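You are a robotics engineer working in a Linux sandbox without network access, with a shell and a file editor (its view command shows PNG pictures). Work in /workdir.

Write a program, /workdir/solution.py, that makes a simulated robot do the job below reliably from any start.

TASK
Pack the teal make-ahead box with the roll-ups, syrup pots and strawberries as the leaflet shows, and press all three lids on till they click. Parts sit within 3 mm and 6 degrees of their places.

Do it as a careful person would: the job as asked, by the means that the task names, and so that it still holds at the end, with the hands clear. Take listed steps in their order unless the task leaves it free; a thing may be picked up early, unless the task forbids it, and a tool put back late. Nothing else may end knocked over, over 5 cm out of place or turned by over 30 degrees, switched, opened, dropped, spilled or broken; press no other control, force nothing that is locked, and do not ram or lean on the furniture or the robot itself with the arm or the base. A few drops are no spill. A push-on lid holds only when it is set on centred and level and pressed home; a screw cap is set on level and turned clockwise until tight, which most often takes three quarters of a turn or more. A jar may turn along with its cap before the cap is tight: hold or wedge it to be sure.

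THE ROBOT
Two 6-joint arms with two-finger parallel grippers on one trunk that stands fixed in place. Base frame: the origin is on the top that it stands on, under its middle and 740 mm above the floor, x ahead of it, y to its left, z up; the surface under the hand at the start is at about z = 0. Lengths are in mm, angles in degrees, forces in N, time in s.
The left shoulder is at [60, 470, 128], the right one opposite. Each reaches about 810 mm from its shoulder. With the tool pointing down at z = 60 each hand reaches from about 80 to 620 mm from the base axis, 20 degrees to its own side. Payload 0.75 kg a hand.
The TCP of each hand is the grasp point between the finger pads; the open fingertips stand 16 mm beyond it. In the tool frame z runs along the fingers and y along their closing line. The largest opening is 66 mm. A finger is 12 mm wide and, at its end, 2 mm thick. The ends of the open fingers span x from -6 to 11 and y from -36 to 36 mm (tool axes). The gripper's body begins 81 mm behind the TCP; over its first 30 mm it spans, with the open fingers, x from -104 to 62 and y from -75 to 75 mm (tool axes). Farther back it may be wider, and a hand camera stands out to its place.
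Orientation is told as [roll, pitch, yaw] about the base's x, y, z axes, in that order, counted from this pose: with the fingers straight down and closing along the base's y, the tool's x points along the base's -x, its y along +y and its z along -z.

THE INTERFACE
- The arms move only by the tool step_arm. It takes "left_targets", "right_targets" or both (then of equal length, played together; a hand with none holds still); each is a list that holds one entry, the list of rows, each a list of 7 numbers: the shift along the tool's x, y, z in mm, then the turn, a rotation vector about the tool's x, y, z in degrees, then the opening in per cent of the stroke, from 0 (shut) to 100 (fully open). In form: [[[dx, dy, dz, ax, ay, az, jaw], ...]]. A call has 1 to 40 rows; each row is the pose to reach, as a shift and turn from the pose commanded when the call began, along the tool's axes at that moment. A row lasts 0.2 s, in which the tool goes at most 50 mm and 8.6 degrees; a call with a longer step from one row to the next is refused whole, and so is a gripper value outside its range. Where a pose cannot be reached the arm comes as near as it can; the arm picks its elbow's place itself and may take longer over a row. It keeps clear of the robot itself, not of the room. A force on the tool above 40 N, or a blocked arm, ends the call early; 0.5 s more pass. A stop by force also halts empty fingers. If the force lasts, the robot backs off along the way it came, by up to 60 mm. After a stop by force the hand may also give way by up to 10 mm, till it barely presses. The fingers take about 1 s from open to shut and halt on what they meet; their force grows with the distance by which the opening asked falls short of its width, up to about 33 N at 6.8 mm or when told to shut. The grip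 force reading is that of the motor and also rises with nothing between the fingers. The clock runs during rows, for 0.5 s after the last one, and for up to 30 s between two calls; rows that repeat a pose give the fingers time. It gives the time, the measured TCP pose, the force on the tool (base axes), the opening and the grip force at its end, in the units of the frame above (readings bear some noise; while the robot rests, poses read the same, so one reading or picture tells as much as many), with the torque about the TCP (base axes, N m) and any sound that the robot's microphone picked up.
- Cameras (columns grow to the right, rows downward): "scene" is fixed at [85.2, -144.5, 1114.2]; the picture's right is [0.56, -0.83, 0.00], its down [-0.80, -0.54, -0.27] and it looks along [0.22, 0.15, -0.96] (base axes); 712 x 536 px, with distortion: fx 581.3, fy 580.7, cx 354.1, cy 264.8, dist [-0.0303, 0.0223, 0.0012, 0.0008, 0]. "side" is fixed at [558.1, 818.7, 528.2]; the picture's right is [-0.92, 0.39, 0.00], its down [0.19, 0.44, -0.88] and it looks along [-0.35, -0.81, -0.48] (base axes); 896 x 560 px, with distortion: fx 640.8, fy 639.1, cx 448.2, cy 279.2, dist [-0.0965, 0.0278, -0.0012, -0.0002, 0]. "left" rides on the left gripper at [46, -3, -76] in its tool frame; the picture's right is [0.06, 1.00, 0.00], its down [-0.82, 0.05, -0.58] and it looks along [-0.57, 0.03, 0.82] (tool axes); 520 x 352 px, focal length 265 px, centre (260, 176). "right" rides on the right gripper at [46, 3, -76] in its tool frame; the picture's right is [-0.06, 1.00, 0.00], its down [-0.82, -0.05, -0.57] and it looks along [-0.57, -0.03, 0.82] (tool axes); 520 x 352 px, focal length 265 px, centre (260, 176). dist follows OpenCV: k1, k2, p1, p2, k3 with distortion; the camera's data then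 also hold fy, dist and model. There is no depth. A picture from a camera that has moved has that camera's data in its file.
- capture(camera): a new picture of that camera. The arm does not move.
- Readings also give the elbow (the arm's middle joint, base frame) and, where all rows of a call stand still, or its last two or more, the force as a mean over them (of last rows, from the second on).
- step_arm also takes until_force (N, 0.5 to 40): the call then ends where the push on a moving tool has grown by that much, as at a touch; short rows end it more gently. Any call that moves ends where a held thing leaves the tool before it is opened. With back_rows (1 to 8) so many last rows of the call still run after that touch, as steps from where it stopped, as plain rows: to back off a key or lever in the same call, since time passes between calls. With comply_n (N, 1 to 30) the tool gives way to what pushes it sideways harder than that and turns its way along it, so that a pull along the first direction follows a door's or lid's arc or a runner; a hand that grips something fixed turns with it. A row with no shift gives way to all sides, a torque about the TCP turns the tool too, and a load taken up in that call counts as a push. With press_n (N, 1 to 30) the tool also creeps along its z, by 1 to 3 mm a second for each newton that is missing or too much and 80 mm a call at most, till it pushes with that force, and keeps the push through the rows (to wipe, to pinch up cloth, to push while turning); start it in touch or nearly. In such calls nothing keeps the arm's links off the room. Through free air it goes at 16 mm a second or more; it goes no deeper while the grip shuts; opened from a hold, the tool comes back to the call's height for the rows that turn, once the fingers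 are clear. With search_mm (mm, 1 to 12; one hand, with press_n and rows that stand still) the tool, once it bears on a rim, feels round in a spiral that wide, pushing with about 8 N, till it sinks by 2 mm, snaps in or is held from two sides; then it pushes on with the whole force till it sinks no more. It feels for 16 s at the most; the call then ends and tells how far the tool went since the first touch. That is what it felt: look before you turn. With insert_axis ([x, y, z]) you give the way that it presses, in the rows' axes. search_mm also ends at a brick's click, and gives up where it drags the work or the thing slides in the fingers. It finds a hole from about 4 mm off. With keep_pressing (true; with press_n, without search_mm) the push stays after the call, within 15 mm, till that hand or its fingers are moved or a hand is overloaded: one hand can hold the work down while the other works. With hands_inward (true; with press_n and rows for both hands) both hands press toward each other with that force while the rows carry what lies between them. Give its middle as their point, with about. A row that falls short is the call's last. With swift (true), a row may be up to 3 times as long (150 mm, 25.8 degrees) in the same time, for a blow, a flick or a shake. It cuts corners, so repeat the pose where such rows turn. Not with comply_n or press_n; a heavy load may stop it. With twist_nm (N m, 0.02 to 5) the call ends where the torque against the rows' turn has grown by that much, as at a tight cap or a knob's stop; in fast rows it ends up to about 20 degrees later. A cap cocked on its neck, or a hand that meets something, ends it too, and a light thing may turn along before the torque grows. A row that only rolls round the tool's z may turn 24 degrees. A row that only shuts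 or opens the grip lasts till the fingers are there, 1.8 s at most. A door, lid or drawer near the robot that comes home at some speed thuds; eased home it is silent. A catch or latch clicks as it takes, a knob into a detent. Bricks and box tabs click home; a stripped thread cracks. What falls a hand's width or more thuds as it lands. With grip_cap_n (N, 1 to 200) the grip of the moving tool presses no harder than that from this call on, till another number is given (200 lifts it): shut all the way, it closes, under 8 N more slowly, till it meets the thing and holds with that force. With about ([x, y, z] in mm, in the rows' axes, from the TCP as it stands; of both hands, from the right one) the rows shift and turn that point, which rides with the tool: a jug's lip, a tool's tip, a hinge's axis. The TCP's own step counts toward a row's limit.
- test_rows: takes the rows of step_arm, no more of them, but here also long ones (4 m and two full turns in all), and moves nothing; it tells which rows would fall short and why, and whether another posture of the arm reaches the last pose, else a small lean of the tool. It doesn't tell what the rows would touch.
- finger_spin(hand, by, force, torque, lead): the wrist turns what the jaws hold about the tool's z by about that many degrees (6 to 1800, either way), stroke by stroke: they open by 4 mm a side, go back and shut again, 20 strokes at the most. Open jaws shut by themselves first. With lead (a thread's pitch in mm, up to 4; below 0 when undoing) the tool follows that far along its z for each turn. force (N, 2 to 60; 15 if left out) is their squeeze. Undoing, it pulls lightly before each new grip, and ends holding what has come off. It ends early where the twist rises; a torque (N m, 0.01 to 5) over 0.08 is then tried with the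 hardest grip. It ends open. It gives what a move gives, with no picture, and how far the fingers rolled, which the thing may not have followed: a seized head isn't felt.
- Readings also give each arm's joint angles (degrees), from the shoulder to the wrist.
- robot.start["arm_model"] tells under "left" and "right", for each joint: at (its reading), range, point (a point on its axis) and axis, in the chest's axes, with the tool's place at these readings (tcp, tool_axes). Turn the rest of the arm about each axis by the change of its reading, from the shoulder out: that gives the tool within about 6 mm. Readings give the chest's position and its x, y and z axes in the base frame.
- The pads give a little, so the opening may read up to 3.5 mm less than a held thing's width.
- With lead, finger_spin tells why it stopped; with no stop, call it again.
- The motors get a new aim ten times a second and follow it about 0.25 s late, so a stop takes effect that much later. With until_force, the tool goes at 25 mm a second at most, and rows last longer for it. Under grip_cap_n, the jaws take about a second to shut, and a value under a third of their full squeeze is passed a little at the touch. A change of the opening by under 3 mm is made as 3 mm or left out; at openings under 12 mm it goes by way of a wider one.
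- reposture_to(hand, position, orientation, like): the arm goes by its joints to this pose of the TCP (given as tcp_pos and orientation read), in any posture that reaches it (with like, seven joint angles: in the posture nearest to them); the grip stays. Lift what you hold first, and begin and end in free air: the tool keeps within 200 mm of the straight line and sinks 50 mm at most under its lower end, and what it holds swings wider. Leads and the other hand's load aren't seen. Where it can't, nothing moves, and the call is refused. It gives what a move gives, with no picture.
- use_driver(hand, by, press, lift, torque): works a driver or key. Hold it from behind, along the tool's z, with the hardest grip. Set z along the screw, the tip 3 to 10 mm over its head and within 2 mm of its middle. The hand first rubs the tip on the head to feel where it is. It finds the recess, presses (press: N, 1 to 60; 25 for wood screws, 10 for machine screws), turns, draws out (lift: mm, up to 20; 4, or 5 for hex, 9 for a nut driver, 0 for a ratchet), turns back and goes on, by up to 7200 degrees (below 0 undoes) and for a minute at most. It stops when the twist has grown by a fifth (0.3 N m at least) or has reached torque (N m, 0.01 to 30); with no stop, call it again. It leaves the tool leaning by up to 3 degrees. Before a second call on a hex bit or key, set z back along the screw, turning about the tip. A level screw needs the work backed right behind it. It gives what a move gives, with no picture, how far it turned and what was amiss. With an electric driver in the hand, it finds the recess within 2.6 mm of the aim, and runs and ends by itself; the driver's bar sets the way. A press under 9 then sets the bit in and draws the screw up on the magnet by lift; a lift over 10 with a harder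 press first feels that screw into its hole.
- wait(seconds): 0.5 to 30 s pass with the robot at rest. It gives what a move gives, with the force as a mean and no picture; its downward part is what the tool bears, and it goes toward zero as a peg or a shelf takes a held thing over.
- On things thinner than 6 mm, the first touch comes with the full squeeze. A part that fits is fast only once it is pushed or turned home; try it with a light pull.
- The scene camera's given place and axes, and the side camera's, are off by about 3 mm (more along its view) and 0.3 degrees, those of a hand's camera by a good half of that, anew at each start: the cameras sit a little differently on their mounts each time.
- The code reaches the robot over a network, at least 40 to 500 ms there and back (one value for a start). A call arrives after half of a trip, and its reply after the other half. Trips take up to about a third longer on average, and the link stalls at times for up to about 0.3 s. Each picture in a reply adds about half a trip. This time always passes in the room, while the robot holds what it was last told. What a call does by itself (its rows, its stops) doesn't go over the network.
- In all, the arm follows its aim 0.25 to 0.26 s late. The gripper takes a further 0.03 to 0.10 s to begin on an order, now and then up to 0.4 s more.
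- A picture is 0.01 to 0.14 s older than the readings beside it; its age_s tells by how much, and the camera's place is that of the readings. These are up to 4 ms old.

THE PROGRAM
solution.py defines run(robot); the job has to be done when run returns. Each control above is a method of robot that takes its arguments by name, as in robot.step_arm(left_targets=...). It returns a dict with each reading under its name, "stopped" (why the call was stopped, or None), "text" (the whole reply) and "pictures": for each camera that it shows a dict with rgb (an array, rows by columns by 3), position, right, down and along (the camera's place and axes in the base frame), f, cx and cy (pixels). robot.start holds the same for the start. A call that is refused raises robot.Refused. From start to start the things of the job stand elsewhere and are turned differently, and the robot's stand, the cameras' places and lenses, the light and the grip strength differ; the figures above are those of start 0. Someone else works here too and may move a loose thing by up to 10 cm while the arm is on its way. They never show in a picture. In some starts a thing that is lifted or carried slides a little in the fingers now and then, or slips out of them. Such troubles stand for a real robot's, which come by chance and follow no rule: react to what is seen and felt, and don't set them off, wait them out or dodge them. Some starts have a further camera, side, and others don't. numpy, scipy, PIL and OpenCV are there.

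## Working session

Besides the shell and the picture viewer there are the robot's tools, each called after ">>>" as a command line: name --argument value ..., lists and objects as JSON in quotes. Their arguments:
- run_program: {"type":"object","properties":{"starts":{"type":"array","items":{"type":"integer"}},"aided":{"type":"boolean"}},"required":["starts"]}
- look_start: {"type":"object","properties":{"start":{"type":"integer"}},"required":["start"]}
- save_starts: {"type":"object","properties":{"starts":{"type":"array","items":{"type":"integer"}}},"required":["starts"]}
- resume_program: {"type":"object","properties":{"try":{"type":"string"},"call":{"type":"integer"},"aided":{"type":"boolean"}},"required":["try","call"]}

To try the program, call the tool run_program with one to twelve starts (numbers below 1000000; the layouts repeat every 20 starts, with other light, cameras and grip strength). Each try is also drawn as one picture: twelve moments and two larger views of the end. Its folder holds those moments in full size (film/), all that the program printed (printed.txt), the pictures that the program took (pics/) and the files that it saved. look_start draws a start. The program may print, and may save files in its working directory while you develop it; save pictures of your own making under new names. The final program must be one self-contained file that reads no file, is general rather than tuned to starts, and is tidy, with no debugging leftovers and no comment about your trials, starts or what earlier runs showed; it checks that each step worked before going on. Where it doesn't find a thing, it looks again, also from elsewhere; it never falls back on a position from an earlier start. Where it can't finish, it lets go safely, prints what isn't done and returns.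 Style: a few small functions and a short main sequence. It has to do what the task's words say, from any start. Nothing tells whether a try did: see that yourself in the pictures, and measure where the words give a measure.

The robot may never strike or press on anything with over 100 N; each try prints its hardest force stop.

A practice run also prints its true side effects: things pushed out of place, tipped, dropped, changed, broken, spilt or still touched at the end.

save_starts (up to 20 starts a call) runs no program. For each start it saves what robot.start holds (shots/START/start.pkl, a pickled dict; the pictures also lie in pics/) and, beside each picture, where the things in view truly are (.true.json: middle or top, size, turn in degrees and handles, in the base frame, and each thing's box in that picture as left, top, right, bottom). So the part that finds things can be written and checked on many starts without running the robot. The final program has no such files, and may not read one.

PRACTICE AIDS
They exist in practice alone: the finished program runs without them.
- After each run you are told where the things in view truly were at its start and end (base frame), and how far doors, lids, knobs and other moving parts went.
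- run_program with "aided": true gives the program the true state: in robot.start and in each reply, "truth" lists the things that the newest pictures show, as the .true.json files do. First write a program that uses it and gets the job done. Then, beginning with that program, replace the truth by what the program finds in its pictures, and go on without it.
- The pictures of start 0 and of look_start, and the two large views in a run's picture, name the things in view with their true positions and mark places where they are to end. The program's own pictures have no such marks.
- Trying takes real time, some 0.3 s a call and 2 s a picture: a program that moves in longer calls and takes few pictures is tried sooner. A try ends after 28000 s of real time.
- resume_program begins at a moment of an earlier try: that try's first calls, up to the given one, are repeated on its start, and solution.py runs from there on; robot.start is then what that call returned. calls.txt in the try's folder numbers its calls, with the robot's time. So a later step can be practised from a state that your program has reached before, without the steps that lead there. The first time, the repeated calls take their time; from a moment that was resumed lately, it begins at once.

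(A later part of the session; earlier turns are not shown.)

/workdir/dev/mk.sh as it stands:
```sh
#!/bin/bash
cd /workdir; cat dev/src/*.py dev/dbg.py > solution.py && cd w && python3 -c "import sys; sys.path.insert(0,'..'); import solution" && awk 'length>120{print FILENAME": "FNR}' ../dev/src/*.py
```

```bash
cd /workdir && cat dev/src/e_arm.py dev/src/c_parts.py
```

```text
# ---------------------------------------------------------------- the arms

SHOULDERS = {"left": (60, 470, 128), "right": (60, -470, 128)}
JOINTS = [((0, 0, 0), 2), ((0, 0, 0), 1), ((59.55, 0, 300), 1),
          ((0, 0, 200), 2), ((0, 0, 100), 1), ((0, 0, 104.8), 2)]
MASSES = [(0.8, (0, 0, 0)), (0.8, (20, 0, 210)), (0.32, (0, 0, 105)),
          (0.41, (0, 0, 50)), (0.12, (0, 0, 45)), (0.8, (10, 0, 0))]
SAG = np.array([0, 0.14, 0.13, 0.4, 0.4, 0])    # degrees for each N m
WRIST = 199.8             # from the wrist's middle to the TCP
REACH = 604               # from the shoulder to the wrist's middle
STROKE = 66
ARM_DOUBT = variances(1.5, 1.5, 1.5, 3, 2, 2.5, 0.05, 0.08, 0.2, 2, 1.5, 1.8)


class Setback(Exception):
    """A step went wrong and may be tried again."""


class Stuck(Exception):
    """The job cannot go on."""


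def joint_frames(side, angles):
    """The frames of the six joints, and last that of the tool."""
    frames = [pose(SHOULDERS[side])]
    for angle, (offset, axis) in zip(angles, JOINTS):
        frames.append(frames[-1] @ pose(offset, np.eye(3)[axis] * angle))
    return frames[1:] + [frames[-1] @ pose((0, 0, 95))]


def wrist_of(side, tool):
    return tool[:3, 3] - WRIST * tool[:3, 2] - SHOULDERS[side]


def joint_angles(side, tool):
    wrist = wrist_of(side, tool)
    upper, fore, crank = np.hypot(59.55, 300), 300, np.arctan2(59.55, 300)
    bend = np.arccos(np.clip((wrist @ wrist - upper ** 2 - fore ** 2) / (2 * upper * fore), -1, 1))
    waist = np.arctan2(wrist[1], wrist[0])
    shoulder = (np.arctan2(norm(wrist[:2]), wrist[2]) - crank
                - np.arctan2(fore * np.sin(bend), upper + fore * np.cos(bend)))
    forearm = Rotation.from_euler("ZY", [waist, shoulder + bend + crank]).as_matrix()
    hand = Rotation.from_matrix(forearm.T @ tool[:3, :3]).as_euler("ZYZ")
    return np.degrees([waist, shoulder, bend + crank, *hand])


def gravity_torques(frames):
    centres = np.array([carried(frame, centre) for frame, (_, centre) in zip(frames, MASSES)])
    weights = np.outer([mass for mass, _ in MASSES], (0, 0, -9.81e-3))
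    return np.array([frames[j][:3, axis] @ np.cross(centres[j:] - frames[j][:3, 3], weights[j:]).sum(0)
                     for j, (_, axis) in enumerate(JOINTS)])


class Arm(Link):
    """An arm whose link is its tool's true pose.

    Its errors are six joint offsets, three joints' sag under gravity and its base's shift.
    It commands each joint ahead of its goal by what friction will hold back.
    """

    def __init__(self, robot, side, belief):
        self.robot, self.side = robot, side
        self.errors = np.r_[np.zeros(6), -0.06, -0.08, -0.2, np.zeros(3)]
        super().__init__(belief, None, ARM_DOUBT)
        self.read(robot.start)
        self.mount = inv(self.read_pose) @ View(robot.start["pictures"][side]).told_pose
        self.aim, self.jaw, self.clicked = self.read_pose, STROKE, False
        self.way = np.zeros(6)                      # how each joint turned last, from -1 to 1
        self.friction = np.array([0.1, 0.25, 0.42, 0.16, 0.22, 0.18])
        self.lag_doubt = np.array([variances(1, s) for s in (0.04, 0.25, 0.15, 0.05, 0.06, 0.05)])

    def read(self, reply):
        turn = Rotation.from_euler("xyz", reply[self.side + "_orientation"], degrees=True)
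        self.opening = reply[self.side + "_opening"]
        self.take_reading(pose(reply[self.side + "_tcp_pos"], turn.as_rotvec(degrees=True)) @ DOWN)

    def take_reading(self, tool):
        self.read_pose, self.angles = tool, joint_angles(self.side, tool)
        self.torques = gravity_torques(joint_frames(self.side, self.angles))
        self.correct(0)

    def bias(self, torques):
        return self.errors[:6] + np.r_[0, self.errors[6:9], 0, 0] * torques

    def correct(self, step):
        self.errors = self.errors + step
        self.frames = joint_frames(self.side, self.angles + self.bias(self.torques))
        self.pose = pose(self.errors[9:]) @ self.frames[-1]

    def own_slopes(self):
        back = inv(self.frames[-1])
        turns = np.array([adjoint(back @ frame)[:, 3 + axis]
                          for frame, (_, axis) in zip(self.frames, JOINTS)]).T
        return np.c_[turns, (turns * self.torques)[:, 1:4], adjoint(back)[:, :3]]

    def readings_for(self, tool):
        """The joint readings at which the tool truly has this pose, and the torques there."""
        angles = joint_angles(self.side, pose(-self.errors[9:]) @ tool)
        torques = gravity_torques(joint_frames(self.side, angles))
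        return angles - self.bias(torques), torques

    def strain(self, tool):
        """Grows as a pose comes nearer to the arm's limits, the trunk or a side wall; 1 is too near."""
        angles = self.readings_for(tool)[0]
        frames, shoulder = joint_frames(self.side, angles), SHOULDERS[self.side]
        knuckles = carried(frames[-1], block((-28, 28), (-58, 58), [-50]))
        limits = [(norm(wrist_of(self.side, tool)) - 400) / 200,
                  (170 - norm((knuckles - shoulder)[:, :2], axis=1).min()) / 66,
                  (105 - norm(carried(tool, HAND_SKIN)[:, :2], axis=1).min()) / 50,
                  (abs(carried(frames[1], (0, 0, 300))[1]) - abs(shoulder[1])) / 110,
                  (abs(angles[0]) - 60) / 60, (angles[4] - 60) / 62, abs(angles[3]) / 150, abs(angles[5]) / 168]
        return norm(np.maximum(limits, 0), 12)

    def within_reach(self, tool):
        wrist = wrist_of(self.side, tool)
        return pose(wrist * min(0, REACH / norm(wrist) - 1)) @ tool

    def lead(self, torques):
        return self.way * (self.friction + [0, 0.07 * abs(torques[1]), 0, 0, 0, 0]) - SAG * torques

    def learn_lag(self, travel):
        """After a free move: corrects the friction and what the robot is taken to aim at."""
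        aimed = joint_angles(self.side, self.aim)
        for j, miss in enumerate(aimed - self.angles - self.lead(self.torques)):
            doubt, slopes = self.lag_doubt[j], np.array([1, self.way[j]])
            doubt[0, 0] += 0.12 ** 2 + (0.12 * min(travel / 200, 1)) ** 2 + 25 * (abs(miss) > 1.2)
            gain = doubt @ slopes / (slopes @ doubt @ slopes + 0.2 ** 2)
            doubt -= np.outer(gain, slopes @ doubt)
            aimed[j] -= gain[0] * miss
            self.friction[j] += gain[1] * miss
        self.aim = joint_frames(self.side, aimed)[-1]

    def route(self, goals, pace):
        """Tool poses through the goals, with the wrist swinging round the shoulder and rolling the way it can."""
        here, poses = self.pose, []
        for goal in goals:
            spin = wrap(heading(goal) - heading(here))
            a, b = joint_angles(self.side, here), joint_angles(self.side, goal)
            spin += 360 * np.round(((b[0] - b[5]) - (a[0] - a[5]) - spin) / 360)
            lean = twist(inv(level(yaw=spin) @ here) @ goal)[3:]
            shift = goal[:3, 3] - here[:3, 3]
            first, last = (complex(*wrist_of(self.side, T)[:2]) for T in (here, goal))
            n = int(max(norm(shift) / pace, (abs(spin) + norm(lean)) / 6)) + 1
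            for part in np.arange(1, n + 1) / n:
                between = level(yaw=spin * part) @ here @ pose(turn=lean * part)
                between[2, 3] = here[2, 3] + shift[2] * part
                wrist = first ** (1 - part) * last ** part
                between[:2, 3] += (wrist.real, wrist.imag) - wrist_of(self.side, between)[:2]
                poses.append(between)
            here = goal
        return poses

    def send(self, aims, **options):
        """Commands these poses one after the other, in as many calls as it takes."""
        steps, aims = [], [self.within_reach(aim) for aim in aims]
        for last, aim in zip([self.aim] + aims, aims):
            step = twist(inv(last) @ aim)
            n = int(max(norm(step[:3]) / 48, norm(step[3:]) / 8.3)) + 1
            steps += [nudged(last, step * k / n) for k in range(1, n + 1)]
        for k in range(0, len(steps), 40):
            rows = [[*twist(inv(self.aim) @ aim).tolist(), 100 * self.jaw / STROKE] for aim in steps[k:k + 40]]
            try:
                reply = self.robot.step_arm(**{self.side + "_targets": [rows]}, **options)
            except self.robot.Refused as reason:
                raise Setback(reason) from reason
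            self.read(reply)
            self.clicked |= any(word in str(reply.get("heard")) for word in ("snap", "click"))
            self.aim = self.read_pose if reply["stopped"] else steps[k:k + 40][-1]
            if reply["stopped"]:
                self.lag_doubt[:, 0, 0] += 1
                raise Setback(reply["stopped"])

    def move(self, *goals, pace=30, touch=False, **options):
        """Takes the tool through these true poses; with touch, it may be held up on the way."""
        start, last, aims = self.pose, self.angles, []
        for tool in self.route(goals, pace):
            angles, torques = self.readings_for(tool)
            self.way, last = np.clip(self.way + (angles - last) / 0.1, -1, 1), angles
            aims.append(joint_frames(self.side, angles + self.lead(torques))[-1])
        self.send(aims + aims[-1:], **options)
        travel = norm(twist(inv(start) @ self.pose) * (1, 1, 1, 2, 2, 2))
        self.loosen(variances(*[0.02] * 6, 0, 0, 0, 0.1, 0.1, 0.1) * travel / 100)
        if not touch:
            self.learn_lag(travel)

    def miss(self, goal):
        return self.pose[:3, 3] - goal[:3, 3]

    def steer(self, goal):
        """After a move in touch: makes up for a sideways miss in the moves to come."""
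        self.aim = pose(0.7 * np.clip(self.miss(goal), -4, 4) * (1, 1, 0)) @ self.aim

    def settle(self, goal):
        """Creeps through free air to within a millimetre of a pose."""
        for _ in range(3):
            if norm(self.miss(goal) * (1, 1, 0.5)) > 1:
                self.move(goal, pace=3)

    def travel(self, goal, height=100, **options):
        """Goes to a pose, crossing the table no lower than this height."""
        z = max(height, min(self.pose[2, 3], goal[2, 3]))
        self.move(*[raised(T, z - T[2, 3]) for T in (self.pose, goal) if T[2, 3] < z - 3], goal, **options)
        if norm(self.miss(goal)) > 6:
            self.move(goal, **options)
        if norm(self.miss(goal)) > 10:
            raise Setback(f"the {self.side} hand falls short")

    def draw_back(self, distance):
        """Backs out of a contact along the tool's axis, and finds out what the robot then aims at."""
        self.send([self.aim @ pose((0, 0, -distance * part / 6)) for part in (1, 2, 3, 4, 5, 6, 6)])
        self.way[1:3] = -1
        self.learn_lag(300)

    def set_jaw(self, jaw, **options):
        self.jaw = float(np.clip(jaw, 0, STROKE))
        self.send([self.aim] * 2, **options)

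    def viewpoint(self, target, yaw, slant, distance):
        """The tool pose whose camera looks at a point along the heading yaw, slant off the plumb line."""
        camera = level(*target, yaw) @ pose(turn=(0, -slant, 0)) @ pose((0, 0, distance))
        return camera @ pose(turn=(0, 23, 0)) @ DOWN @ pose(-self.mount[:3, 3])

    def overview(self, target, swerve=0, slant=30, distance=320):
        """An easy viewpoint on a point, about this far round from the line from the shoulder, and off side walls."""
        x, y, _ = np.subtract(target, SHOULDERS[self.side])
        yaws = np.degrees(np.arctan2(y, x)) + swerve + np.array([0, -30, 30, -70, 70, -110, 110])
        return min((self.viewpoint(target, yaw, slant, distance) for yaw in yaws),
                   key=lambda tool: (abs(carried(tool, HAND_SKIN)[:, 1]).max() > 575, max(self.strain(tool), 0.8)))

    def park(self):
        out = np.sign(SHOULDERS[self.side][1])
        self.travel(level(250, 490 * out, 250, -50 * out) @ DOWN)


# ---------------------------------------------------------------- the parts
# A part's origin is the middle of its underside, a roll-up's is on its axis.
# The box's x points to its pot end.

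SIGNS = (-1, 1)
TRAY_FLOOR = 4.3


def box_solids():
    solids = wall(rounded(114.8, 93, 6.8, [(-3.2, 0), (0, 3.2), (0, 55.2), (-0.8, 56), (-2.2, 56),
                                           (-3, 55.2), (-3, 0.5)]))
    ring = wall(rounded(21.65, 21.65, 21.65, [(0, 1), (0, 10.9), (-2.15, 10.9), (-2.15, 1)], 4))
    for s in SIGNS:
        solids += [block((17, 58), (s * y - 1.43, s * y + 1.43), (1, 13)) for y in (20.55, 73.55)]
        solids += [block((56.6, 59.4), (s * 19.4, s * 74.7), (1, 13.01))]
        solids += [block((9 + k * 2.6, 9 + k * 5.45), (s * 83.3, s * 91), (1, 42.5)) for k in SIGNS]
        solids += [block((106, 113), (s * 2.6, s * 5.45), (1, 42.5))]
        solids += [piece + (83.5, s * 47, 0) for piece in ring]
    return solids + [block((-112.3, 112.3), (-90.5, 90.5), (0.6, 3))]


def divider_solids(half, ribs):
    plate = np.r_[block((4.7 - half, half - 4.7), (-2, 2), [0]), block((-half, half), (-2, 2), (4.7, 46))]
    return [plate] + [block((s * 2.6, s * 5.5), (-6, 6), (0.2, 38.5)) for s in SIGNS if ribs]


def rack_solids():
    solids = [block((-54, 54), (-86, 86), (0, 3)), block((-29.8, 29.8), (-1.8, 1.8), (1, 40))]
    for s in SIGNS:
        for k in SIGNS:
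            solids += [block((s * 50.9, s * 53.9), (k * 12, k * 79), (1, 12))]
            solids += [block((s * 31.2, s * 36.9), (k * y - 1.85, k * y + 1.85), (1, 15))
                       for y in (10.5, 41.65, 48.6, 79.7)]
    return solids


def roll_solids():
    profile = [(10.7, -47.6), (12.8, -44.8), (12.8, 44.8), (10.7, 47.6)]
    return [lathe(profile)[:, [2, 0, 1]]]


def pot_solids():
    collar = rounded(21.4, 21.4, 21.4, [(0, 26.5), (0, 33), (-1.9, 33), (-1.9, 26.5)], 6)
    return [lathe([(18.3, 0), (19.4, 26.6)])] + wall(collar)


def berry_solids():
    profile = [(7.4, -18.5), (11.1, -17.5), (15.1, -12), (16.6, -5), (15.4, 2), (13.2, 9), (9.7, 16),
               (5.6, 22), (1.5, 23.6)]
    lying = level(-0.5, -0.3, 14.2, -9.3) @ pose(turn=(0, 24.2, 0))
    return [carried(lying, lathe(profile, 24)[:, [2, 0, 1]])]


def handle_solids():
    return [np.vstack(rounded(34.8, 7.8, 2, [(0, 12), (0, 25.3), (-1.7, 27)], 2))]


def tray_solids():
    rim = [(-1, 0), (0, 3), (0, 9.5), (-1, 10.5), (-2.5, 10.5), (-3.5, 9.5), (-4, 0.2)]
    return wall(rounded(160, 155, 14, rim)) + [np.vstack(rounded(158, 153, 12, [(0, 0.1), (0, TRAY_FLOOR)]))]


def both_fingers(finger, opening):
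    return [(np.array(finger) + (0, opening / 2, 0)) * (1, s, 1) for s in SIGNS]


PAD = (3, 0, 16)          # the middle of the fingertips, in the tool's frame
FINGER_OUTLINE = [(8.75, 0, 16), (-1.5, 0, 16), (23.2, 36.7, -60), (-29.85, 7.9, -62)]
FINGER = np.r_[block((-1.5, 8.75), (0, 1.5), [16]), block((-18, 18), (1, 18.5), [-24]),
               block((-28, 29), (2.5, 26), [-48]), block((-22, 22), (3, 26), [-78])]
HAND = [block((-22, 22), (-75, 75), (-105, -78.5)), block((-35, 25), (-30, 30), (-240, -100)),
        block((-104, -30), (-32, 32), (-150, -101))]
CAMERA = block((30, 70), (-24, 24), (-100, -62))
HAND_SKIN = Shape(HAND + [CAMERA], 25).points


@lru_cache
def hand_shape(opening):
    return Shape(both_fingers(FINGER, opening) + HAND + [CAMERA], 5)


def contrast(more, less, gain):
    """A tint that tells how much the colour channels 'more' outweigh the channels 'less'."""
    def tint(colours):
        a, b = colours[..., more].mean(-1), colours[..., less].mean(-1)
        return gain * (a - b) / (a + b + 20)
    return tint


def teal(colours):
    return np.clip(contrast([1, 2], [0], 5)(colours), -0.1, 1)


def white(colours):
    return np.log(colours.min(-1) + 20)


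def bright(colours):
    return 2 * white(colours)


def golden(colours):
    red, green, blue = np.moveaxis(colours, -1, 0)
    hue = (green - blue) / (abs(red - blue) + 3) + 0.3 * blue / (red + 5)
    return np.clip(np.minimum(WARM(colours), 7.5 * (hue - 0.45)), -0.3, 2)


def yellow(colours):
    red, green, blue = np.moveaxis(colours, -1, 0)
    return np.clip(4 * np.minimum(2 * green - red - blue, red - blue) / (green + 20), -0.1, 2.5)


def black(colours):
    return np.clip((110 - colours.max(-1)) / 50, 0, 1)


WARM, COOL, RED = contrast([0], [2], 2.5), contrast([2], [0], 4), contrast([0], [1], 2.5)
TEAL_RANGE = ((160, 200), (0.36, 2), (20, 999))
WHITE_RANGE = ((-99, 999), (-1, 0.36), (105, 999))
ROUND, HALVES = range(0, 360, 15), (0, 180)


@dataclass(eq=False)
class Kind:
    """A kind of thing: how it looks, and how it is held."""

    name: str
    count: int
    solids: list
    tints: list               # functions of colour, one of which falls across its silhouette
    colours: list             # bounds of hue, saturation and value
    coloured: int = 1         # so many of the first solids show those colours
    rim: float = 0            # the radius of a round rim by which it is told sooner than by colour
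    clear: tuple = ()         # further solids, which are milky and show no sure outline
    turns: tuple = HALVES     # the turns about z that leave it the same
    twins: tuple = (0,)       # the turns at which it looks much alike
    holds: tuple = ()         # x, y, z where the fingers may close on it, and the yaw of their closing line from y
    past: float = 0           # how far the fingertips go past that point
    width: float = 0          # between the fingers
    squeeze: float = 200      # N
    leans: tuple = ((0, 0, 0),)  # how the tool may lean sideways and backward, and twist
    slants: tuple = ()        # further leans, good only for fishing it out of a corner
    soft: bool = False        # it flattens in the grip
    vague: float = 0          # the share by which its size may seem to differ
    swing: tuple = (0.3, 2.5, 0.3)  # how far it is apt to turn between the fingers, in the tool's axes
    axes: tuple = (0, 2)      # those of its axes whose direction can be seen

    def __post_init__(self):
        self.shape = Shape(self.solids)
        self.body = Shape([*self.solids, *self.clear]) if self.clear else self.shape
        self.bottom, self.top = self.body.bounds[[0, -1], 2]

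    def doubt(self, shift, rise, tilt):
        """A covariance of its pose, with a yaw that moves its ends about as far as the shift."""
        yaw = 0 if self.turns is ROUND else np.degrees(0.8 * shift / abs(self.shape.bounds[:, :2]).max())
        return variances(shift, shift, rise, tilt, tilt, yaw + 0.1)

    def grips(self, leans):
        """The poses in which the tool can hold it, apart from those that its symmetry gives."""
        spins = HALVES if len(self.turns) == 1 else [0]
        return [level(*hold) @ level(yaw=spin) @ pose(turn=lean) @ DOWN @ pose((-PAD[0], 0, self.past - PAD[2]))
                for hold, spin, lean in product(self.holds, spins, leans)]

    def encloses(self, other, T):
        """Whether the middle of another kind of thing at T lies within its bounds."""
        middle, bounds = carried(T, other.shape.bounds.mean(0)), self.body.bounds
        return (abs(middle - bounds.mean(0)) < np.ptp(bounds, axis=0) / 2 + 2).all()

    def fills(self, opening):
        """Whether fingers that have shut to this opening hold it."""
        return max(1.5, self.width - 8) < opening < self.width + 3


TRAY = Kind("tray", 2, tray_solids(), [COOL], [((-99, 999), (-1, 0.35), (35, 999))], coloured=16, twins=(0, 90))
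BOX = Kind("box", 1, box_solids(), [teal], [TEAL_RANGE], coloured=16, turns=(0,), twins=HALVES, vague=0.006,
           holds=[(-113.3, 0, 42, 90), (-14, 91.5, 42), (-14, -91.5, 42)], past=12, width=3, swing=(3, 3, 1))
LID = Kind("box lid", 1, handle_solids(), [teal], [TEAL_RANGE],
           clear=[block((-118.5, 118.5), (-96.5, 96.5), (0, 12))],
           holds=[(0, 0, 21)], past=4, width=15.6, leans=[(0, lean, 0) for lean in (0, -14, 14)])
RACK = Kind("rack", 1, rack_solids(), [WARM], [((17, 31), (0.5, 2), (90, 999))],
            holds=[(0, 0, 30)], past=10, width=3.6)
LONG = Kind("long divider", 1, divider_solids(88.5, True), [white], [WHITE_RANGE],
            holds=[(0, 0, 32)], past=6, width=12, leans=[(0, lean, 0) for lean in (0, -20, 20)])
SHORT = Kind("short divider", 1, divider_solids(50, False), [white], [WHITE_RANGE],
             holds=[(0, 0, 37)], past=10, width=4, leans=[(0, lean, 0) for lean in (0, -20, 20)])
ROLL = Kind("roll-up", 4, roll_solids(), [golden], [((27, 40), (0.56, 2), (40, 999))], axes=(0,),
            holds=[(-12, 0, 0)], past=5, width=25.6, squeeze=4, soft=True, vague=0.015,
            leans=[(lean, 0, 0) for lean in (0, -11, 11, -17, 17)])
CAP = Kind("pot lid", 2, [lathe([(24.1, 0), (24.1, 10.5)])], [yellow], [((39, 62), (0.52, 2), (60, 999))],
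           turns=ROUND, axes=(2,), holds=[(0, 0, 6)], past=3.5, width=48, squeeze=8,
           leans=[(0, lean, 0) for lean in (0, 12, 24)])
BERRY = Kind("strawberry", 2, berry_solids(), [RED], [((-15, 12), (0.5, 2), (30, 999))],
             turns=(0,), twins=range(0, 360, 30), axes=(0,),
             holds=[(0, 0, 12.2, 90)], past=4.5, width=43, squeeze=5, swing=(1, 0, 1), vague=0.025,
             leans=[(0, lean, 0) for lean in (0, -10, 10)],
             slants=list(product((0, -12, 12), (0, -12, 12), (0, -20, 20))))
POT = Kind("syrup pot", 2, pot_solids(), [contrast([0], [1], 5), bright],
           [((8, 29), (0.25, 2), (40, 999)), WHITE_RANGE],     # glare may turn the syrup white
           rim=20, turns=ROUND, axes=(2,), holds=[(0, 0, 29.5)], past=7, width=42, squeeze=8)
KINDS = [TRAY, BOX, LID, RACK, ROLL, CAP, BERRY, LONG, SHORT, POT]
```

```bash
cd /workdir && dev/mk.sh; ls; cat dev/sum.py; cat dev/score.py
```

```text
dev
pics
runs
shots
solution.py
start0
trace.txt
w
"""sum.py RUNPREFIX: short account of each try"""
import sys, glob, re
for d in sorted(glob.glob(f'/workdir/runs/{sys.argv[1]}*')):
    try: L=open(d+'/trace.txt').read().split('\n')
    except Exception: continue
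    print('==',d.split('/')[-1], [l for l in L if l.startswith('  #')][-1].split()[:2]); seat=''; call=''; step=''
    for l in L:
        if l.startswith('-- fill'): seat=l[8:]
        elif l.startswith('-- '): step=l[3:].split()[0]
        if l.startswith('  #'): call=l.split()[0]
        if l.startswith('PRINT') and 'is packed' not in l: print('  ',call,seat,'/',step,':',l[6:130])
        if l.startswith('CHECK') and 'False' in l and 'tries 0' not in l: print('  ',call,l[6:170])
        if 'heard' in l and 'snap' not in l: print('  ',call,seat,l[l.index('heard'):][:60])
        m=re.search(r'F\[([^]]*)\]',l)
        if m and 'press_n' not in l and step!='press':
            F=[float(x) for x in m.group(1).split(',')]
            if sum(f*f for f in F)**.5>14: print('  ',call,seat,'/',step,'F',F)
"""score.py RUNPREFIX: end errors of the parts in the box's frame, from the last truth of an aided run"""
import sys; a=sys.argv[1:]; sys.argv=['x']; exec(open('/workdir/dev/lv.py').read().split("if __name__")[0])
G={'long divider':[(9,0,90)],'short divider':[(61.5,0,0)],'roll-up rack':[(-54,0,0)],'french toast roll-up':[(-54,y,0) for y in (64.15,-64.15,26.1,-26.1)],'syrup pot':[(83.5,47,None),(83.5,-47,None)],
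   'syrup pot lid':[(83.5,47,None),(83.5,-47,None)],'garnish strawberry':[(36.8,47,90),(36.8,-47,90)],'make-ahead box lid':[(0,0,0)]}
for pat in a:
  for f in sorted(glob.glob(f'/workdir/runs/{pat}*/log.pkl')):
    run=f.split('/')[-2]; L=[l for l in looks(run).values() if l['truth'] and any(t['name']=='make-ahead box' for t in l['truth'])]
    if not L: continue
    l=max(L[-6:],key=lambda l:len(l['truth'])); b=[t for t in l['truth'] if t['name']=='make-ahead box'][0]; B=inv(level(*b['centre'],b['yaw'])); s=''
    for n,gs in G.items():
        s+=' '+n.split()[-1][:5]+':'
        for t in l['truth']:
            if t['name']==n:
                p=carried(B,t['centre']); g=min(gs,key=lambda g:norm(p[:2]-g[:2])); e=norm(p[:2]-g[:2]); y=0 if g[2] is None else wrap(t['yaw']-b['yaw']-g[2],180)
                s+=' %.1f'%e+('/%.0f°'%y if abs(y)>3.5 else '')+('!' if e>2.7 or abs(y)>5.5 else '')
    print(run,s)
```

>>> run_program --starts '[58,60,61,66,59,65,67,68,69,70]' --aided true

```text
start 58: the program ran to its end; ended at 858 s after 572 calls; force stops 0; side effects: none; picture: runs/031_start58/film.png
truly, at the start (base frame, mm): make-ahead box middle [339.0, 92.0, 28.0], turned 7.0 degrees; long divider middle [162.0, -201.0, 23.0], turned -113.0 degrees; short divider middle [243.0, -125.0, 27.0], turned -90.0 degrees; roll-up rack middle [410.0, 480.0, 24.0], turned -90.0 degrees; french toast roll-up middle [484.0, 325.0, 22.0], turned -90.0 degrees; french toast roll-up middle [428.0, 325.0, 22.0], turned -90.0 degrees; french toast roll-up middle [372.0, 325.0, 22.0], turned -90.0 degrees; french toast roll-up middle [316.0, 325.0, 22.0], turned -90.0 degrees; syrup pot middle [260.0, 510.0, 21.0], turned -90.0 degrees; garnish strawberry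 middle [253.0, 360.0, 21.0], turned -90.0 degrees; syrup pot middle [260.0, 435.0, 21.0], turned -90.0 degrees; garnish strawberry middle [253.0, 285.0, 21.0], turned -90.0 degrees; syrup pot lid middle [245.0, -245.0, 9.0], turned -90.0 degrees; syrup pot lid middle [255.0, -325.0, 9.0], turned -90.0 degrees; make-ahead box lid middle [415.0, -215.0, 18.0], turned -90.0 degrees; roll-up tray middle [365.0, 395.0, 9.0], turned -90.0 degrees
truly, at the end (base frame, mm): make-ahead box middle [194.0, 72.0, 28.0], turned -89.0 degrees; long divider middle [195.0, 64.0, 27.0], turned -179.0 degrees; short divider middle [196.0, 12.0, 27.0], turned -89.0 degrees; roll-up rack middle [193.0, 126.0, 24.0], turned -89.0 degrees; french toast roll-up middle [218.0, 126.0, 21.0], turned -89.0 degrees; french toast roll-up middle [166.0, 125.0, 21.0], turned -90.0 degrees; french toast roll-up middle [257.0, 127.0, 21.0], turned -90.0 degrees; french toast roll-up middle [128.0, 123.0, 21.0], turned -89.0 degrees; syrup pot middle [150.0, -12.0, 21.0], turned -180.0 degrees; garnish strawberry middle [149.0, 35.0, 20.0], turned 1.0 degrees; syrup pot middle [243.0, -9.0, 21.0], turned -148.0 degrees; garnish strawberry middle [242.0, 36.0, 20.0], turned 0.0 degrees; syrup pot lid middle [243.0, -9.0, 35.0], turned -38.0 degrees; syrup pot lid middle [150.0, -11.0, 36.0], turned -44.0 degrees; make-ahead box lid middle [194.0, 72.0, 62.0], turned -89.0 degrees; roll-up tray middle [365.0, 395.0, 9.0], turned -90.0 degrees
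The box is packed and its three lids have clicked.

start 60: the program ran to its end; ended at 547 s after 293 calls; force stops 0; side effects: bb box is still touched; picture: runs/031_start60/film.png
truly, at the start (base frame, mm): make-ahead box middle [344.0, -11.0, 28.0], turned -83.0 degrees; long divider middle [283.0, -260.0, 27.0], turned -90.0 degrees; short divider middle [243.0, -225.0, 27.0], turned -90.0 degrees; roll-up rack middle [395.0, 359.0, 24.0], turned 87.0 degrees; french toast roll-up middle [484.0, 225.0, 22.0], turned -90.0 degrees; french toast roll-up middle [428.0, 225.0, 22.0], turned -90.0 degrees; french toast roll-up middle [372.0, 225.0, 22.0], turned -90.0 degrees; french toast roll-up middle [316.0, 225.0, 22.0], turned -90.0 degrees; syrup pot middle [260.0, 410.0, 21.0], turned -90.0 degrees; garnish strawberry middle [253.0, 260.0, 21.0], turned -90.0 degrees; syrup pot middle [260.0, 335.0, 21.0], turned -90.0 degrees; garnish strawberry middle [253.0, 185.0, 21.0], turned -90.0 degrees; syrup pot lid middle [132.0, -285.0, 5.0], turned 85.0 degrees; syrup pot lid middle [264.0, -447.0, 9.0], turned -79.0 degrees; make-ahead box lid middle [415.0, -315.0, 18.0], turned -90.0 degrees; make-ahead box leaflet middle [630.0, -10.0, 133.0], turned -90.0 degrees
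truly, at the end (base frame, mm): make-ahead box middle [145.0, -8.0, 28.0], turned -83.0 degrees; long divider middle [147.0, -16.0, 27.0], turned 7.0 degrees; short divider middle [153.0, -68.0, 27.0], turned -83.0 degrees; roll-up rack middle [139.0, 45.0, 24.0], turned 97.0 degrees; french toast roll-up middle [263.0, 91.0, 13.0], turned -50.0 degrees; french toast roll-up middle [111.0, 40.0, 21.0], turned -83.0 degrees; french toast roll-up middle [201.0, 52.0, 21.0], turned -83.0 degrees; french toast roll-up middle [74.0, 36.0, 21.0], turned -83.0 degrees; syrup pot middle [260.0, 410.0, 21.0], turned -90.0 degrees; garnish strawberry middle [253.0, 260.0, 21.0], turned -90.0 degrees; syrup pot middle [260.0, 335.0, 21.0], turned -90.0 degrees; garnish strawberry middle [253.0, 185.0, 21.0], turned -90.0 degrees; syrup pot lid middle [132.0, -285.0, 5.0], turned 85.0 degrees; syrup pot lid middle [264.0, -447.0, 9.0], turned -79.0 degrees; make-ahead box lid middle [415.0, -315.0, 18.0], turned -90.0 degrees; box lid tray middle [365.0, -315.0, 8.0], turned -90.0 degrees
Setback: the box is not where it was
Stopped: stopped in row 1 (left hand): the held thing left the tool; the commanded pose is now the measured one
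Not done: roll-up, syrup pot, syrup pot, pot lid, pot lid, strawberry, strawberry, box lid

start 61: the program ran to its end; ended at 1019 s after 587 calls; force stops 0; side effects: none; picture: runs/031_start61/film.png
truly, at the start (base frame, mm): make-ahead box middle [362.0, -19.0, 28.0], turned -93.0 degrees; long divider middle [130.0, -268.0, 23.0], turned -130.0 degrees; short divider middle [243.0, -225.0, 27.0], turned -90.0 degrees; roll-up rack middle [410.0, 380.0, 24.0], turned -90.0 degrees; french toast roll-up middle [484.0, 225.0, 22.0], turned -90.0 degrees; french toast roll-up middle [428.0, 225.0, 22.0], turned -90.0 degrees; french toast roll-up middle [372.0, 225.0, 22.0], turned -90.0 degrees; french toast roll-up middle [316.0, 225.0, 22.0], turned -90.0 degrees; syrup pot middle [240.0, 425.0, 21.0], turned 82.0 degrees; garnish strawberry middle [253.0, 260.0, 21.0], turned -90.0 degrees; syrup pot middle [260.0, 335.0, 21.0], turned -90.0 degrees; garnish strawberry middle [253.0, 185.0, 21.0], turned -90.0 degrees; syrup pot lid middle [245.0, -345.0, 9.0], turned -90.0 degrees; syrup pot lid middle [261.0, -447.0, 9.0], turned 12.0 degrees; make-ahead box lid middle [415.0, -315.0, 18.0], turned -90.0 degrees; roll-up tray middle [365.0, 295.0, 9.0], turned -90.0 degrees
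truly, at the end (base frame, mm): make-ahead box middle [198.0, 18.0, 28.0], turned -92.0 degrees; long divider middle [197.0, 11.0, 27.0], turned 178.0 degrees; short divider middle [195.0, -43.0, 27.0], turned -92.0 degrees; roll-up rack middle [201.0, 73.0, 24.0], turned -92.0 degrees; french toast roll-up middle [226.0, 72.0, 21.0], turned -92.0 degrees; french toast roll-up middle [174.0, 74.0, 21.0], turned -92.0 degrees; french toast roll-up middle [265.0, 69.0, 21.0], turned -92.0 degrees; french toast roll-up middle [136.0, 75.0, 21.0], turned -92.0 degrees; syrup pot middle [240.0, 425.0, 21.0], turned 82.0 degrees; garnish strawberry middle [253.0, 260.0, 21.0], turned -90.0 degrees; syrup pot middle [236.0, -62.0, 27.0], turned 14.0 degrees; garnish strawberry middle [253.0, 185.0, 21.0], turned -90.0 degrees; syrup pot lid middle [245.0, -345.0, 9.0], turned -90.0 degrees; syrup pot lid middle [261.0, -447.0, 9.0], turned 12.0 degrees; make-ahead box lid middle [415.0, -315.0, 18.0], turned -90.0 degrees; box lid tray middle [365.0, -315.0, 8.0], turned -90.0 degrees
Setback: the syrup pot goes in beside its slot
Setback: the syrup pot is not where it was
Setback: the syrup pot is not where it was
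Setback: the syrup pot is not where it was
Setback: the syrup pot is not where it was
Setback: the syrup pot is not where it was
Setback: the syrup pot is not where it was
Setback: the syrup pot is not where it was
Stopped: the syrup pot could not be put in place
Not done: syrup pot, syrup pot, pot lid, pot lid, strawberry, strawberry, box lid

start 66: the program ran to its end; ended at 889 s after 571 calls; force stops 0; side effects: none; picture: runs/031_start66/film.png
truly, at the start (base frame, mm): make-ahead box middle [367.0, -14.0, 28.0], turned -90.0 degrees; long divider middle [112.0, -264.0, 23.0], turned -69.0 degrees; short divider middle [243.0, -225.0, 27.0], turned -90.0 degrees; roll-up rack middle [392.0, 386.0, 24.0], turned -86.0 degrees; french toast roll-up middle [475.0, 236.0, 22.0], turned -86.0 degrees; french toast roll-up middle [419.0, 232.0, 22.0], turned -87.0 degrees; french toast roll-up middle [363.0, 229.0, 22.0], turned -86.0 degrees; french toast roll-up middle [307.0, 225.0, 22.0], turned -87.0 degrees; syrup pot middle [240.0, 406.0, 21.0], turned -86.0 degrees; garnish strawberry middle [242.0, 256.0, 21.0], turned -86.0 degrees; syrup pot middle [264.0, 330.0, 21.0], turned -148.0 degrees; garnish strawberry middle [247.0, 181.0, 21.0], turned -86.0 degrees; syrup pot lid middle [245.0, -345.0, 9.0], turned -90.0 degrees; syrup pot lid middle [272.0, -441.0, 9.0], turned -143.0 degrees; make-ahead box lid middle [415.0, -315.0, 18.0], turned -90.0 degrees; roll-up tray middle [352.0, 298.0, 9.0], turned -86.0 degrees
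truly, at the end (base frame, mm): make-ahead box middle [192.0, 5.0, 28.0], turned -89.0 degrees; long divider middle [192.0, -3.0, 27.0], turned -178.0 degrees; short divider middle [194.0, -55.0, 27.0], turned -89.0 degrees; roll-up rack middle [191.0, 60.0, 24.0], turned -89.0 degrees; french toast roll-up middle [218.0, 62.0, 21.0], turned -89.0 degrees; french toast roll-up middle [165.0, 59.0, 21.0], turned -89.0 degrees; french toast roll-up middle [254.0, 63.0, 21.0], turned -89.0 degrees; french toast roll-up middle [127.0, 58.0, 21.0], turned -88.0 degrees; syrup pot middle [147.0, -78.0, 21.0], turned -144.0 degrees; garnish strawberry middle [147.0, -33.0, 20.0], turned 2.0 degrees; syrup pot middle [241.0, -76.0, 21.0], turned -176.0 degrees; garnish strawberry middle [240.0, -31.0, 20.0], turned 2.0 degrees; syrup pot lid middle [241.0, -76.0, 35.0], turned -44.0 degrees; syrup pot lid middle [147.0, -78.0, 35.0], turned -80.0 degrees; make-ahead box lid middle [192.0, 6.0, 63.0], turned -89.0 degrees; box lid tray middle [365.0, -315.0, 8.0], turned -90.0 degrees
The box is packed and its three lids have clicked.

start 59: the program ran to its end; ended at 1003 s after 564 calls; force stops 0; side effects: none; picture: runs/031_start59/film.png
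truly, at the start (base frame, mm): make-ahead box middle [299.0, -30.0, 28.0], turned 3.0 degrees; long divider middle [283.0, -260.0, 27.0], turned -90.0 degrees; short divider middle [243.0, -225.0, 27.0], turned -90.0 degrees; roll-up rack middle [410.0, 380.0, 24.0], turned -90.0 degrees; french toast roll-up middle [484.0, 225.0, 22.0], turned -90.0 degrees; french toast roll-up middle [428.0, 225.0, 22.0], turned -90.0 degrees; french toast roll-up middle [372.0, 225.0, 22.0], turned -90.0 degrees; french toast roll-up middle [316.0, 225.0, 22.0], turned -90.0 degrees; syrup pot middle [260.0, 410.0, 21.0], turned -90.0 degrees; garnish strawberry middle [253.0, 260.0, 21.0], turned -90.0 degrees; syrup pot middle [260.0, 335.0, 21.0], turned -90.0 degrees; garnish strawberry middle [253.0, 185.0, 21.0], turned -90.0 degrees; syrup pot lid middle [94.0, -338.0, 5.0], turned -48.0 degrees; syrup pot lid middle [255.0, -425.0, 9.0], turned -90.0 degrees; make-ahead box lid middle [415.0, -315.0, 18.0], turned -90.0 degrees; roll-up tray middle [365.0, 295.0, 9.0], turned -90.0 degrees
truly, at the end (base frame, mm): make-ahead box middle [187.0, -2.0, 28.0], turned -91.0 degrees; long divider middle [187.0, -11.0, 27.0], turned 179.0 degrees; short divider middle [186.0, -63.0, 27.0], turned -91.0 degrees; roll-up rack middle [187.0, 52.0, 24.0], turned -91.0 degrees; french toast roll-up middle [212.0, 50.0, 21.0], turned -91.0 degrees; french toast roll-up middle [160.0, 51.0, 21.0], turned -91.0 degrees; french toast roll-up middle [251.0, 49.0, 21.0], turned -91.0 degrees; french toast roll-up middle [122.0, 52.0, 21.0], turned -91.0 degrees; syrup pot middle [140.0, -84.0, 21.0], turned -150.0 degrees; garnish strawberry middle [140.0, -39.0, 20.0], turned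 0.0 degrees; syrup pot middle [232.0, -86.0, 21.0], turned 60.0 degrees; garnish strawberry middle [234.0, -40.0, 20.0], turned -1.0 degrees; syrup pot lid middle [233.0, -86.0, 36.0], turned 13.0 degrees; syrup pot lid middle [140.0, -84.0, 35.0], turned -38.0 degrees; make-ahead box lid middle [187.0, -2.0, 62.0], turned -91.0 degrees; box lid tray middle [365.0, -315.0, 8.0], turned -90.0 degrees
The box is packed and its three lids have clicked.

start 65: the program ran to its end; ended at 929 s after 594 calls; force stops 0; side effects: none; picture: runs/031_start65/film.png
truly, at the start (base frame, mm): make-ahead box middle [294.0, -12.0, 28.0], turned -5.0 degrees; long divider middle [283.0, -260.0, 27.0], turned -90.0 degrees; short divider middle [243.0, -225.0, 27.0], turned -90.0 degrees; roll-up rack middle [410.0, 380.0, 24.0], turned -90.0 degrees; french toast roll-up middle [485.0, 254.0, 22.0], turned 108.0 degrees; french toast roll-up middle [430.0, 225.0, 22.0], turned -90.0 degrees; french toast roll-up middle [374.0, 225.0, 22.0], turned -90.0 degrees; french toast roll-up middle [318.0, 225.0, 22.0], turned -90.0 degrees; syrup pot middle [260.0, 410.0, 21.0], turned -90.0 degrees; garnish strawberry middle [253.0, 260.0, 21.0], turned -90.0 degrees; syrup pot middle [260.0, 335.0, 21.0], turned -90.0 degrees; garnish strawberry middle [253.0, 185.0, 21.0], turned -90.0 degrees; syrup pot lid middle [112.0, -308.0, 5.0], turned -100.0 degrees; syrup pot lid middle [255.0, -425.0, 9.0], turned -90.0 degrees; make-ahead box lid middle [415.0, -315.0, 18.0], turned -90.0 degrees; roll-up tray middle [365.0, 295.0, 9.0], turned -90.0 degrees
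truly, at the end (base frame, mm): make-ahead box middle [200.0, 0.0, 28.0], turned -90.0 degrees; long divider middle [200.0, -8.0, 27.0], turned 180.0 degrees; short divider middle [199.0, -60.0, 27.0], turned -91.0 degrees; roll-up rack middle [200.0, 55.0, 24.0], turned -90.0 degrees; french toast roll-up middle [225.0, 55.0, 21.0], turned 90.0 degrees; french toast roll-up middle [175.0, 54.0, 21.0], turned -90.0 degrees; french toast roll-up middle [265.0, 54.0, 21.0], turned -90.0 degrees; french toast roll-up middle [137.0, 54.0, 21.0], turned -90.0 degrees; syrup pot middle [153.0, -82.0, 21.0], turned -148.0 degrees; garnish strawberry middle [154.0, -37.0, 20.0], turned 0.0 degrees; syrup pot middle [247.0, -84.0, 21.0], turned -120.0 degrees; garnish strawberry middle [247.0, -37.0, 20.0], turned 0.0 degrees; syrup pot lid middle [247.0, -83.0, 36.0], turned -70.0 degrees; syrup pot lid middle [153.0, -82.0, 35.0], turned -31.0 degrees; make-ahead box lid middle [200.0, 0.0, 63.0], turned -90.0 degrees; box lid tray middle [365.0, -315.0, 8.0], turned -90.0 degrees
Setback: stopped in row 12 (right hand): the held thing left the tool; the commanded pose is now the measured one
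Setback: the box lid is not where it was
The box is packed and its three lids have clicked.

start 67: the program ran to its end; ended at 827 s after 567 calls; force stops 0; side effects: none; picture: runs/031_start67/film.png
truly, at the start (base frame, mm): make-ahead box middle [305.0, 90.0, 28.0], turned -14.0 degrees; long divider middle [283.0, -160.0, 27.0], turned -90.0 degrees; short divider middle [243.0, -125.0, 27.0], turned -90.0 degrees; roll-up rack middle [400.0, 482.0, 24.0], turned -89.0 degrees; french toast roll-up middle [476.0, 328.0, 22.0], turned -89.0 degrees; french toast roll-up middle [420.0, 327.0, 22.0], turned -89.0 degrees; french toast roll-up middle [365.0, 326.0, 22.0], turned -89.0 degrees; french toast roll-up middle [309.0, 325.0, 22.0], turned -89.0 degrees; syrup pot middle [258.0, 528.0, 21.0], turned 100.0 degrees; garnish strawberry middle [245.0, 359.0, 21.0], turned -89.0 degrees; syrup pot middle [265.0, 439.0, 21.0], turned 130.0 degrees; garnish strawberry middle [246.0, 284.0, 21.0], turned -89.0 degrees; syrup pot lid middle [113.0, -170.0, 5.0], turned -68.0 degrees; syrup pot lid middle [276.0, -324.0, 9.0], turned 73.0 degrees; make-ahead box lid middle [415.0, -215.0, 18.0], turned -90.0 degrees; box lid tray middle [365.0, -215.0, 8.0], turned -90.0 degrees
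truly, at the end (base frame, mm): make-ahead box middle [198.0, 69.0, 28.0], turned -90.0 degrees; long divider middle [199.0, 60.0, 27.0], turned 180.0 degrees; short divider middle [198.0, 8.0, 27.0], turned -91.0 degrees; roll-up rack middle [198.0, 123.0, 24.0], turned -91.0 degrees; french toast roll-up middle [223.0, 122.0, 21.0], turned -91.0 degrees; french toast roll-up middle [171.0, 122.0, 21.0], turned -91.0 degrees; french toast roll-up middle [261.0, 122.0, 21.0], turned -91.0 degrees; french toast roll-up middle [135.0, 124.0, 21.0], turned -91.0 degrees; syrup pot middle [151.0, -13.0, 21.0], turned 11.0 degrees; garnish strawberry middle [152.0, 32.0, 20.0], turned -1.0 degrees; syrup pot middle [244.0, -14.0, 21.0], turned 69.0 degrees; garnish strawberry middle [244.0, 31.0, 20.0], turned -3.0 degrees; syrup pot lid middle [244.0, -14.0, 36.0], turned -83.0 degrees; syrup pot lid middle [151.0, -13.0, 35.0], turned 118.0 degrees; make-ahead box lid middle [198.0, 69.0, 62.0], turned -90.0 degrees; roll-up tray middle [356.0, 396.0, 9.0], turned -89.0 degrees
The box is packed and its three lids have clicked.

start 68: the program ran to its end; ended at 929 s after 550 calls; force stops 0; side effects: none; picture: runs/031_start68/film.png
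truly, at the start (base frame, mm): make-ahead box middle [363.0, -12.0, 28.0], turned -23.0 degrees; long divider middle [283.0, -260.0, 27.0], turned -90.0 degrees; short divider middle [243.0, -225.0, 27.0], turned -90.0 degrees; roll-up rack middle [410.0, 380.0, 24.0], turned -90.0 degrees; french toast roll-up middle [484.0, 225.0, 22.0], turned -90.0 degrees; french toast roll-up middle [428.0, 225.0, 22.0], turned -90.0 degrees; french toast roll-up middle [372.0, 225.0, 22.0], turned -90.0 degrees; french toast roll-up middle [316.0, 225.0, 22.0], turned -90.0 degrees; syrup pot middle [260.0, 410.0, 21.0], turned -90.0 degrees; garnish strawberry middle [253.0, 260.0, 21.0], turned -90.0 degrees; syrup pot middle [260.0, 335.0, 21.0], turned -90.0 degrees; garnish strawberry middle [253.0, 185.0, 21.0], turned -90.0 degrees; syrup pot lid middle [53.0, -272.0, 5.0], turned 47.0 degrees; syrup pot lid middle [255.0, -425.0, 9.0], turned -90.0 degrees; make-ahead box lid middle [415.0, -315.0, 18.0], turned -90.0 degrees; roll-up tray middle [365.0, 295.0, 9.0], turned -90.0 degrees
truly, at the end (base frame, mm): make-ahead box middle [196.0, 10.0, 28.0], turned -88.0 degrees; long divider middle [196.0, 2.0, 27.0], turned -178.0 degrees; short divider middle [198.0, -50.0, 27.0], turned -88.0 degrees; roll-up rack middle [194.0, 65.0, 24.0], turned -88.0 degrees; french toast roll-up middle [219.0, 64.0, 21.0], turned -88.0 degrees; french toast roll-up middle [168.0, 63.0, 21.0], turned -88.0 degrees; french toast roll-up middle [259.0, 66.0, 21.0], turned -88.0 degrees; french toast roll-up middle [129.0, 63.0, 21.0], turned -88.0 degrees; syrup pot middle [152.0, -75.0, 21.0], turned -149.0 degrees; garnish strawberry middle [151.0, -27.0, 20.0], turned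 1.0 degrees; syrup pot middle [245.0, -71.0, 21.0], turned -120.0 degrees; garnish strawberry middle [243.0, -25.0, 20.0], turned 0.0 degrees; syrup pot lid middle [245.0, -71.0, 36.0], turned 79.0 degrees; syrup pot lid middle [152.0, -75.0, 36.0], turned -30.0 degrees; make-ahead box lid middle [196.0, 10.0, 62.0], turned -88.0 degrees; box lid tray middle [365.0, -315.0, 8.0], turned -90.0 degrees
The box is packed and its three lids have clicked.

start 69: the program ran to its end; ended at 517 s after 307 calls; force stops 0; side effects: none; picture: runs/031_start69/film.png
truly, at the start (base frame, mm): make-ahead box middle [328.0, 100.0, 28.0], turned -89.0 degrees; long divider middle [283.0, -160.0, 27.0], turned -90.0 degrees; short divider middle [243.0, -125.0, 27.0], turned -90.0 degrees; roll-up rack middle [418.0, 449.0, 25.0], turned -97.0 degrees; french toast roll-up middle [484.0, 325.0, 22.0], turned -90.0 degrees; french toast roll-up middle [428.0, 325.0, 22.0], turned -90.0 degrees; french toast roll-up middle [372.0, 325.0, 22.0], turned -90.0 degrees; french toast roll-up middle [316.0, 325.0, 22.0], turned -90.0 degrees; syrup pot middle [260.0, 510.0, 21.0], turned -90.0 degrees; garnish strawberry middle [253.0, 360.0, 21.0], turned -90.0 degrees; syrup pot middle [260.0, 435.0, 21.0], turned -90.0 degrees; garnish strawberry middle [253.0, 285.0, 21.0], turned -90.0 degrees; syrup pot lid middle [140.0, -298.0, 5.0], turned -79.0 degrees; syrup pot lid middle [255.0, -325.0, 9.0], turned -90.0 degrees; make-ahead box lid middle [415.0, -215.0, 18.0], turned -90.0 degrees; roll-up tray middle [365.0, 395.0, 9.0], turned -90.0 degrees
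truly, at the end (base frame, mm): make-ahead box middle [165.0, 75.0, 28.0], turned -82.0 degrees; long divider middle [166.0, 66.0, 27.0], turned -172.0 degrees; short divider middle [173.0, 14.0, 27.0], turned -82.0 degrees; roll-up rack middle [158.0, 128.0, 24.0], turned 98.0 degrees; french toast roll-up middle [484.0, 325.0, 22.0], turned -90.0 degrees; french toast roll-up middle [184.0, 147.0, 43.0], turned -82.0 degrees; french toast roll-up middle [95.0, 117.0, 21.0], turned -81.0 degrees; french toast roll-up middle [221.0, 136.0, 21.0], turned -82.0 degrees; syrup pot middle [260.0, 510.0, 21.0], turned -90.0 degrees; garnish strawberry middle [253.0, 360.0, 21.0], turned -90.0 degrees; syrup pot middle [260.0, 435.0, 21.0], turned -90.0 degrees; garnish strawberry middle [253.0, 285.0, 21.0], turned -90.0 degrees; syrup pot lid middle [140.0, -298.0, 5.0], turned -79.0 degrees; syrup pot lid middle [255.0, -325.0, 9.0], turned -90.0 degrees; make-ahead box lid middle [415.0, -215.0, 18.0], turned -90.0 degrees; roll-up tray middle [365.0, 395.0, 9.0], turned -90.0 degrees
Setback: stopped in row 7 (left hand): the held thing left the tool; the commanded pose is now the measured one
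Setback: the box is not where it was
Stopped: stopped in row 7 (left hand): the held thing left the tool; the commanded pose is now the measured one
Not done: roll-up, roll-up, syrup pot, syrup pot, pot lid, pot lid, strawberry, strawberry, box lid

start 70: the program ran to its end; ended at 930 s after 624 calls; force stops 0; side effects: none; picture: runs/031_start70/film.png
truly, at the start (base frame, mm): make-ahead box middle [344.0, 46.0, 28.0], turned -88.0 degrees; long divider middle [283.0, -210.0, 27.0], turned -90.0 degrees; short divider middle [243.0, -175.0, 27.0], turned -90.0 degrees; roll-up rack middle [410.0, 430.0, 24.0], turned -90.0 degrees; french toast roll-up middle [484.0, 275.0, 22.0], turned -90.0 degrees; french toast roll-up middle [428.0, 275.0, 22.0], turned -90.0 degrees; french toast roll-up middle [372.0, 275.0, 22.0], turned -90.0 degrees; french toast roll-up middle [316.0, 275.0, 22.0], turned -90.0 degrees; syrup pot middle [260.0, 460.0, 21.0], turned -90.0 degrees; garnish strawberry middle [253.0, 310.0, 21.0], turned -90.0 degrees; syrup pot middle [260.0, 385.0, 21.0], turned -90.0 degrees; garnish strawberry middle [253.0, 235.0, 21.0], turned -90.0 degrees; syrup pot lid middle [68.0, -238.0, 5.0], turned 120.0 degrees; syrup pot lid middle [249.0, -389.0, 9.0], turned 156.0 degrees; make-ahead box lid middle [415.0, -265.0, 18.0], turned -90.0 degrees; roll-up tray middle [365.0, 345.0, 9.0], turned -90.0 degrees
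truly, at the end (base frame, mm): make-ahead box middle [203.0, 25.0, 28.0], turned -89.0 degrees; long divider middle [203.0, 17.0, 27.0], turned 1.0 degrees; short divider middle [203.0, -36.0, 27.0], turned -89.0 degrees; roll-up rack middle [202.0, 79.0, 24.0], turned -89.0 degrees; french toast roll-up middle [227.0, 79.0, 21.0], turned -89.0 degrees; french toast roll-up middle [175.0, 79.0, 21.0], turned -89.0 degrees; french toast roll-up middle [265.0, 81.0, 21.0], turned -89.0 degrees; french toast roll-up middle [137.0, 78.0, 21.0], turned -89.0 degrees; syrup pot middle [157.0, -58.0, 21.0], turned -165.0 degrees; garnish strawberry middle [155.0, -12.0, 20.0], turned 0.0 degrees; syrup pot middle [251.0, -57.0, 21.0], turned -133.0 degrees; garnish strawberry middle [249.0, -11.0, 20.0], turned 0.0 degrees; syrup pot lid middle [251.0, -57.0, 35.0], turned 151.0 degrees; syrup pot lid middle [157.0, -58.0, 35.0], turned -158.0 degrees; make-ahead box lid middle [203.0, 25.0, 62.0], turned -89.0 degrees; roll-up tray middle [365.0, 345.0, 9.0], turned -90.0 degrees
Setback: the rack is not where it was
The box is packed and its three lids have clicked.
```

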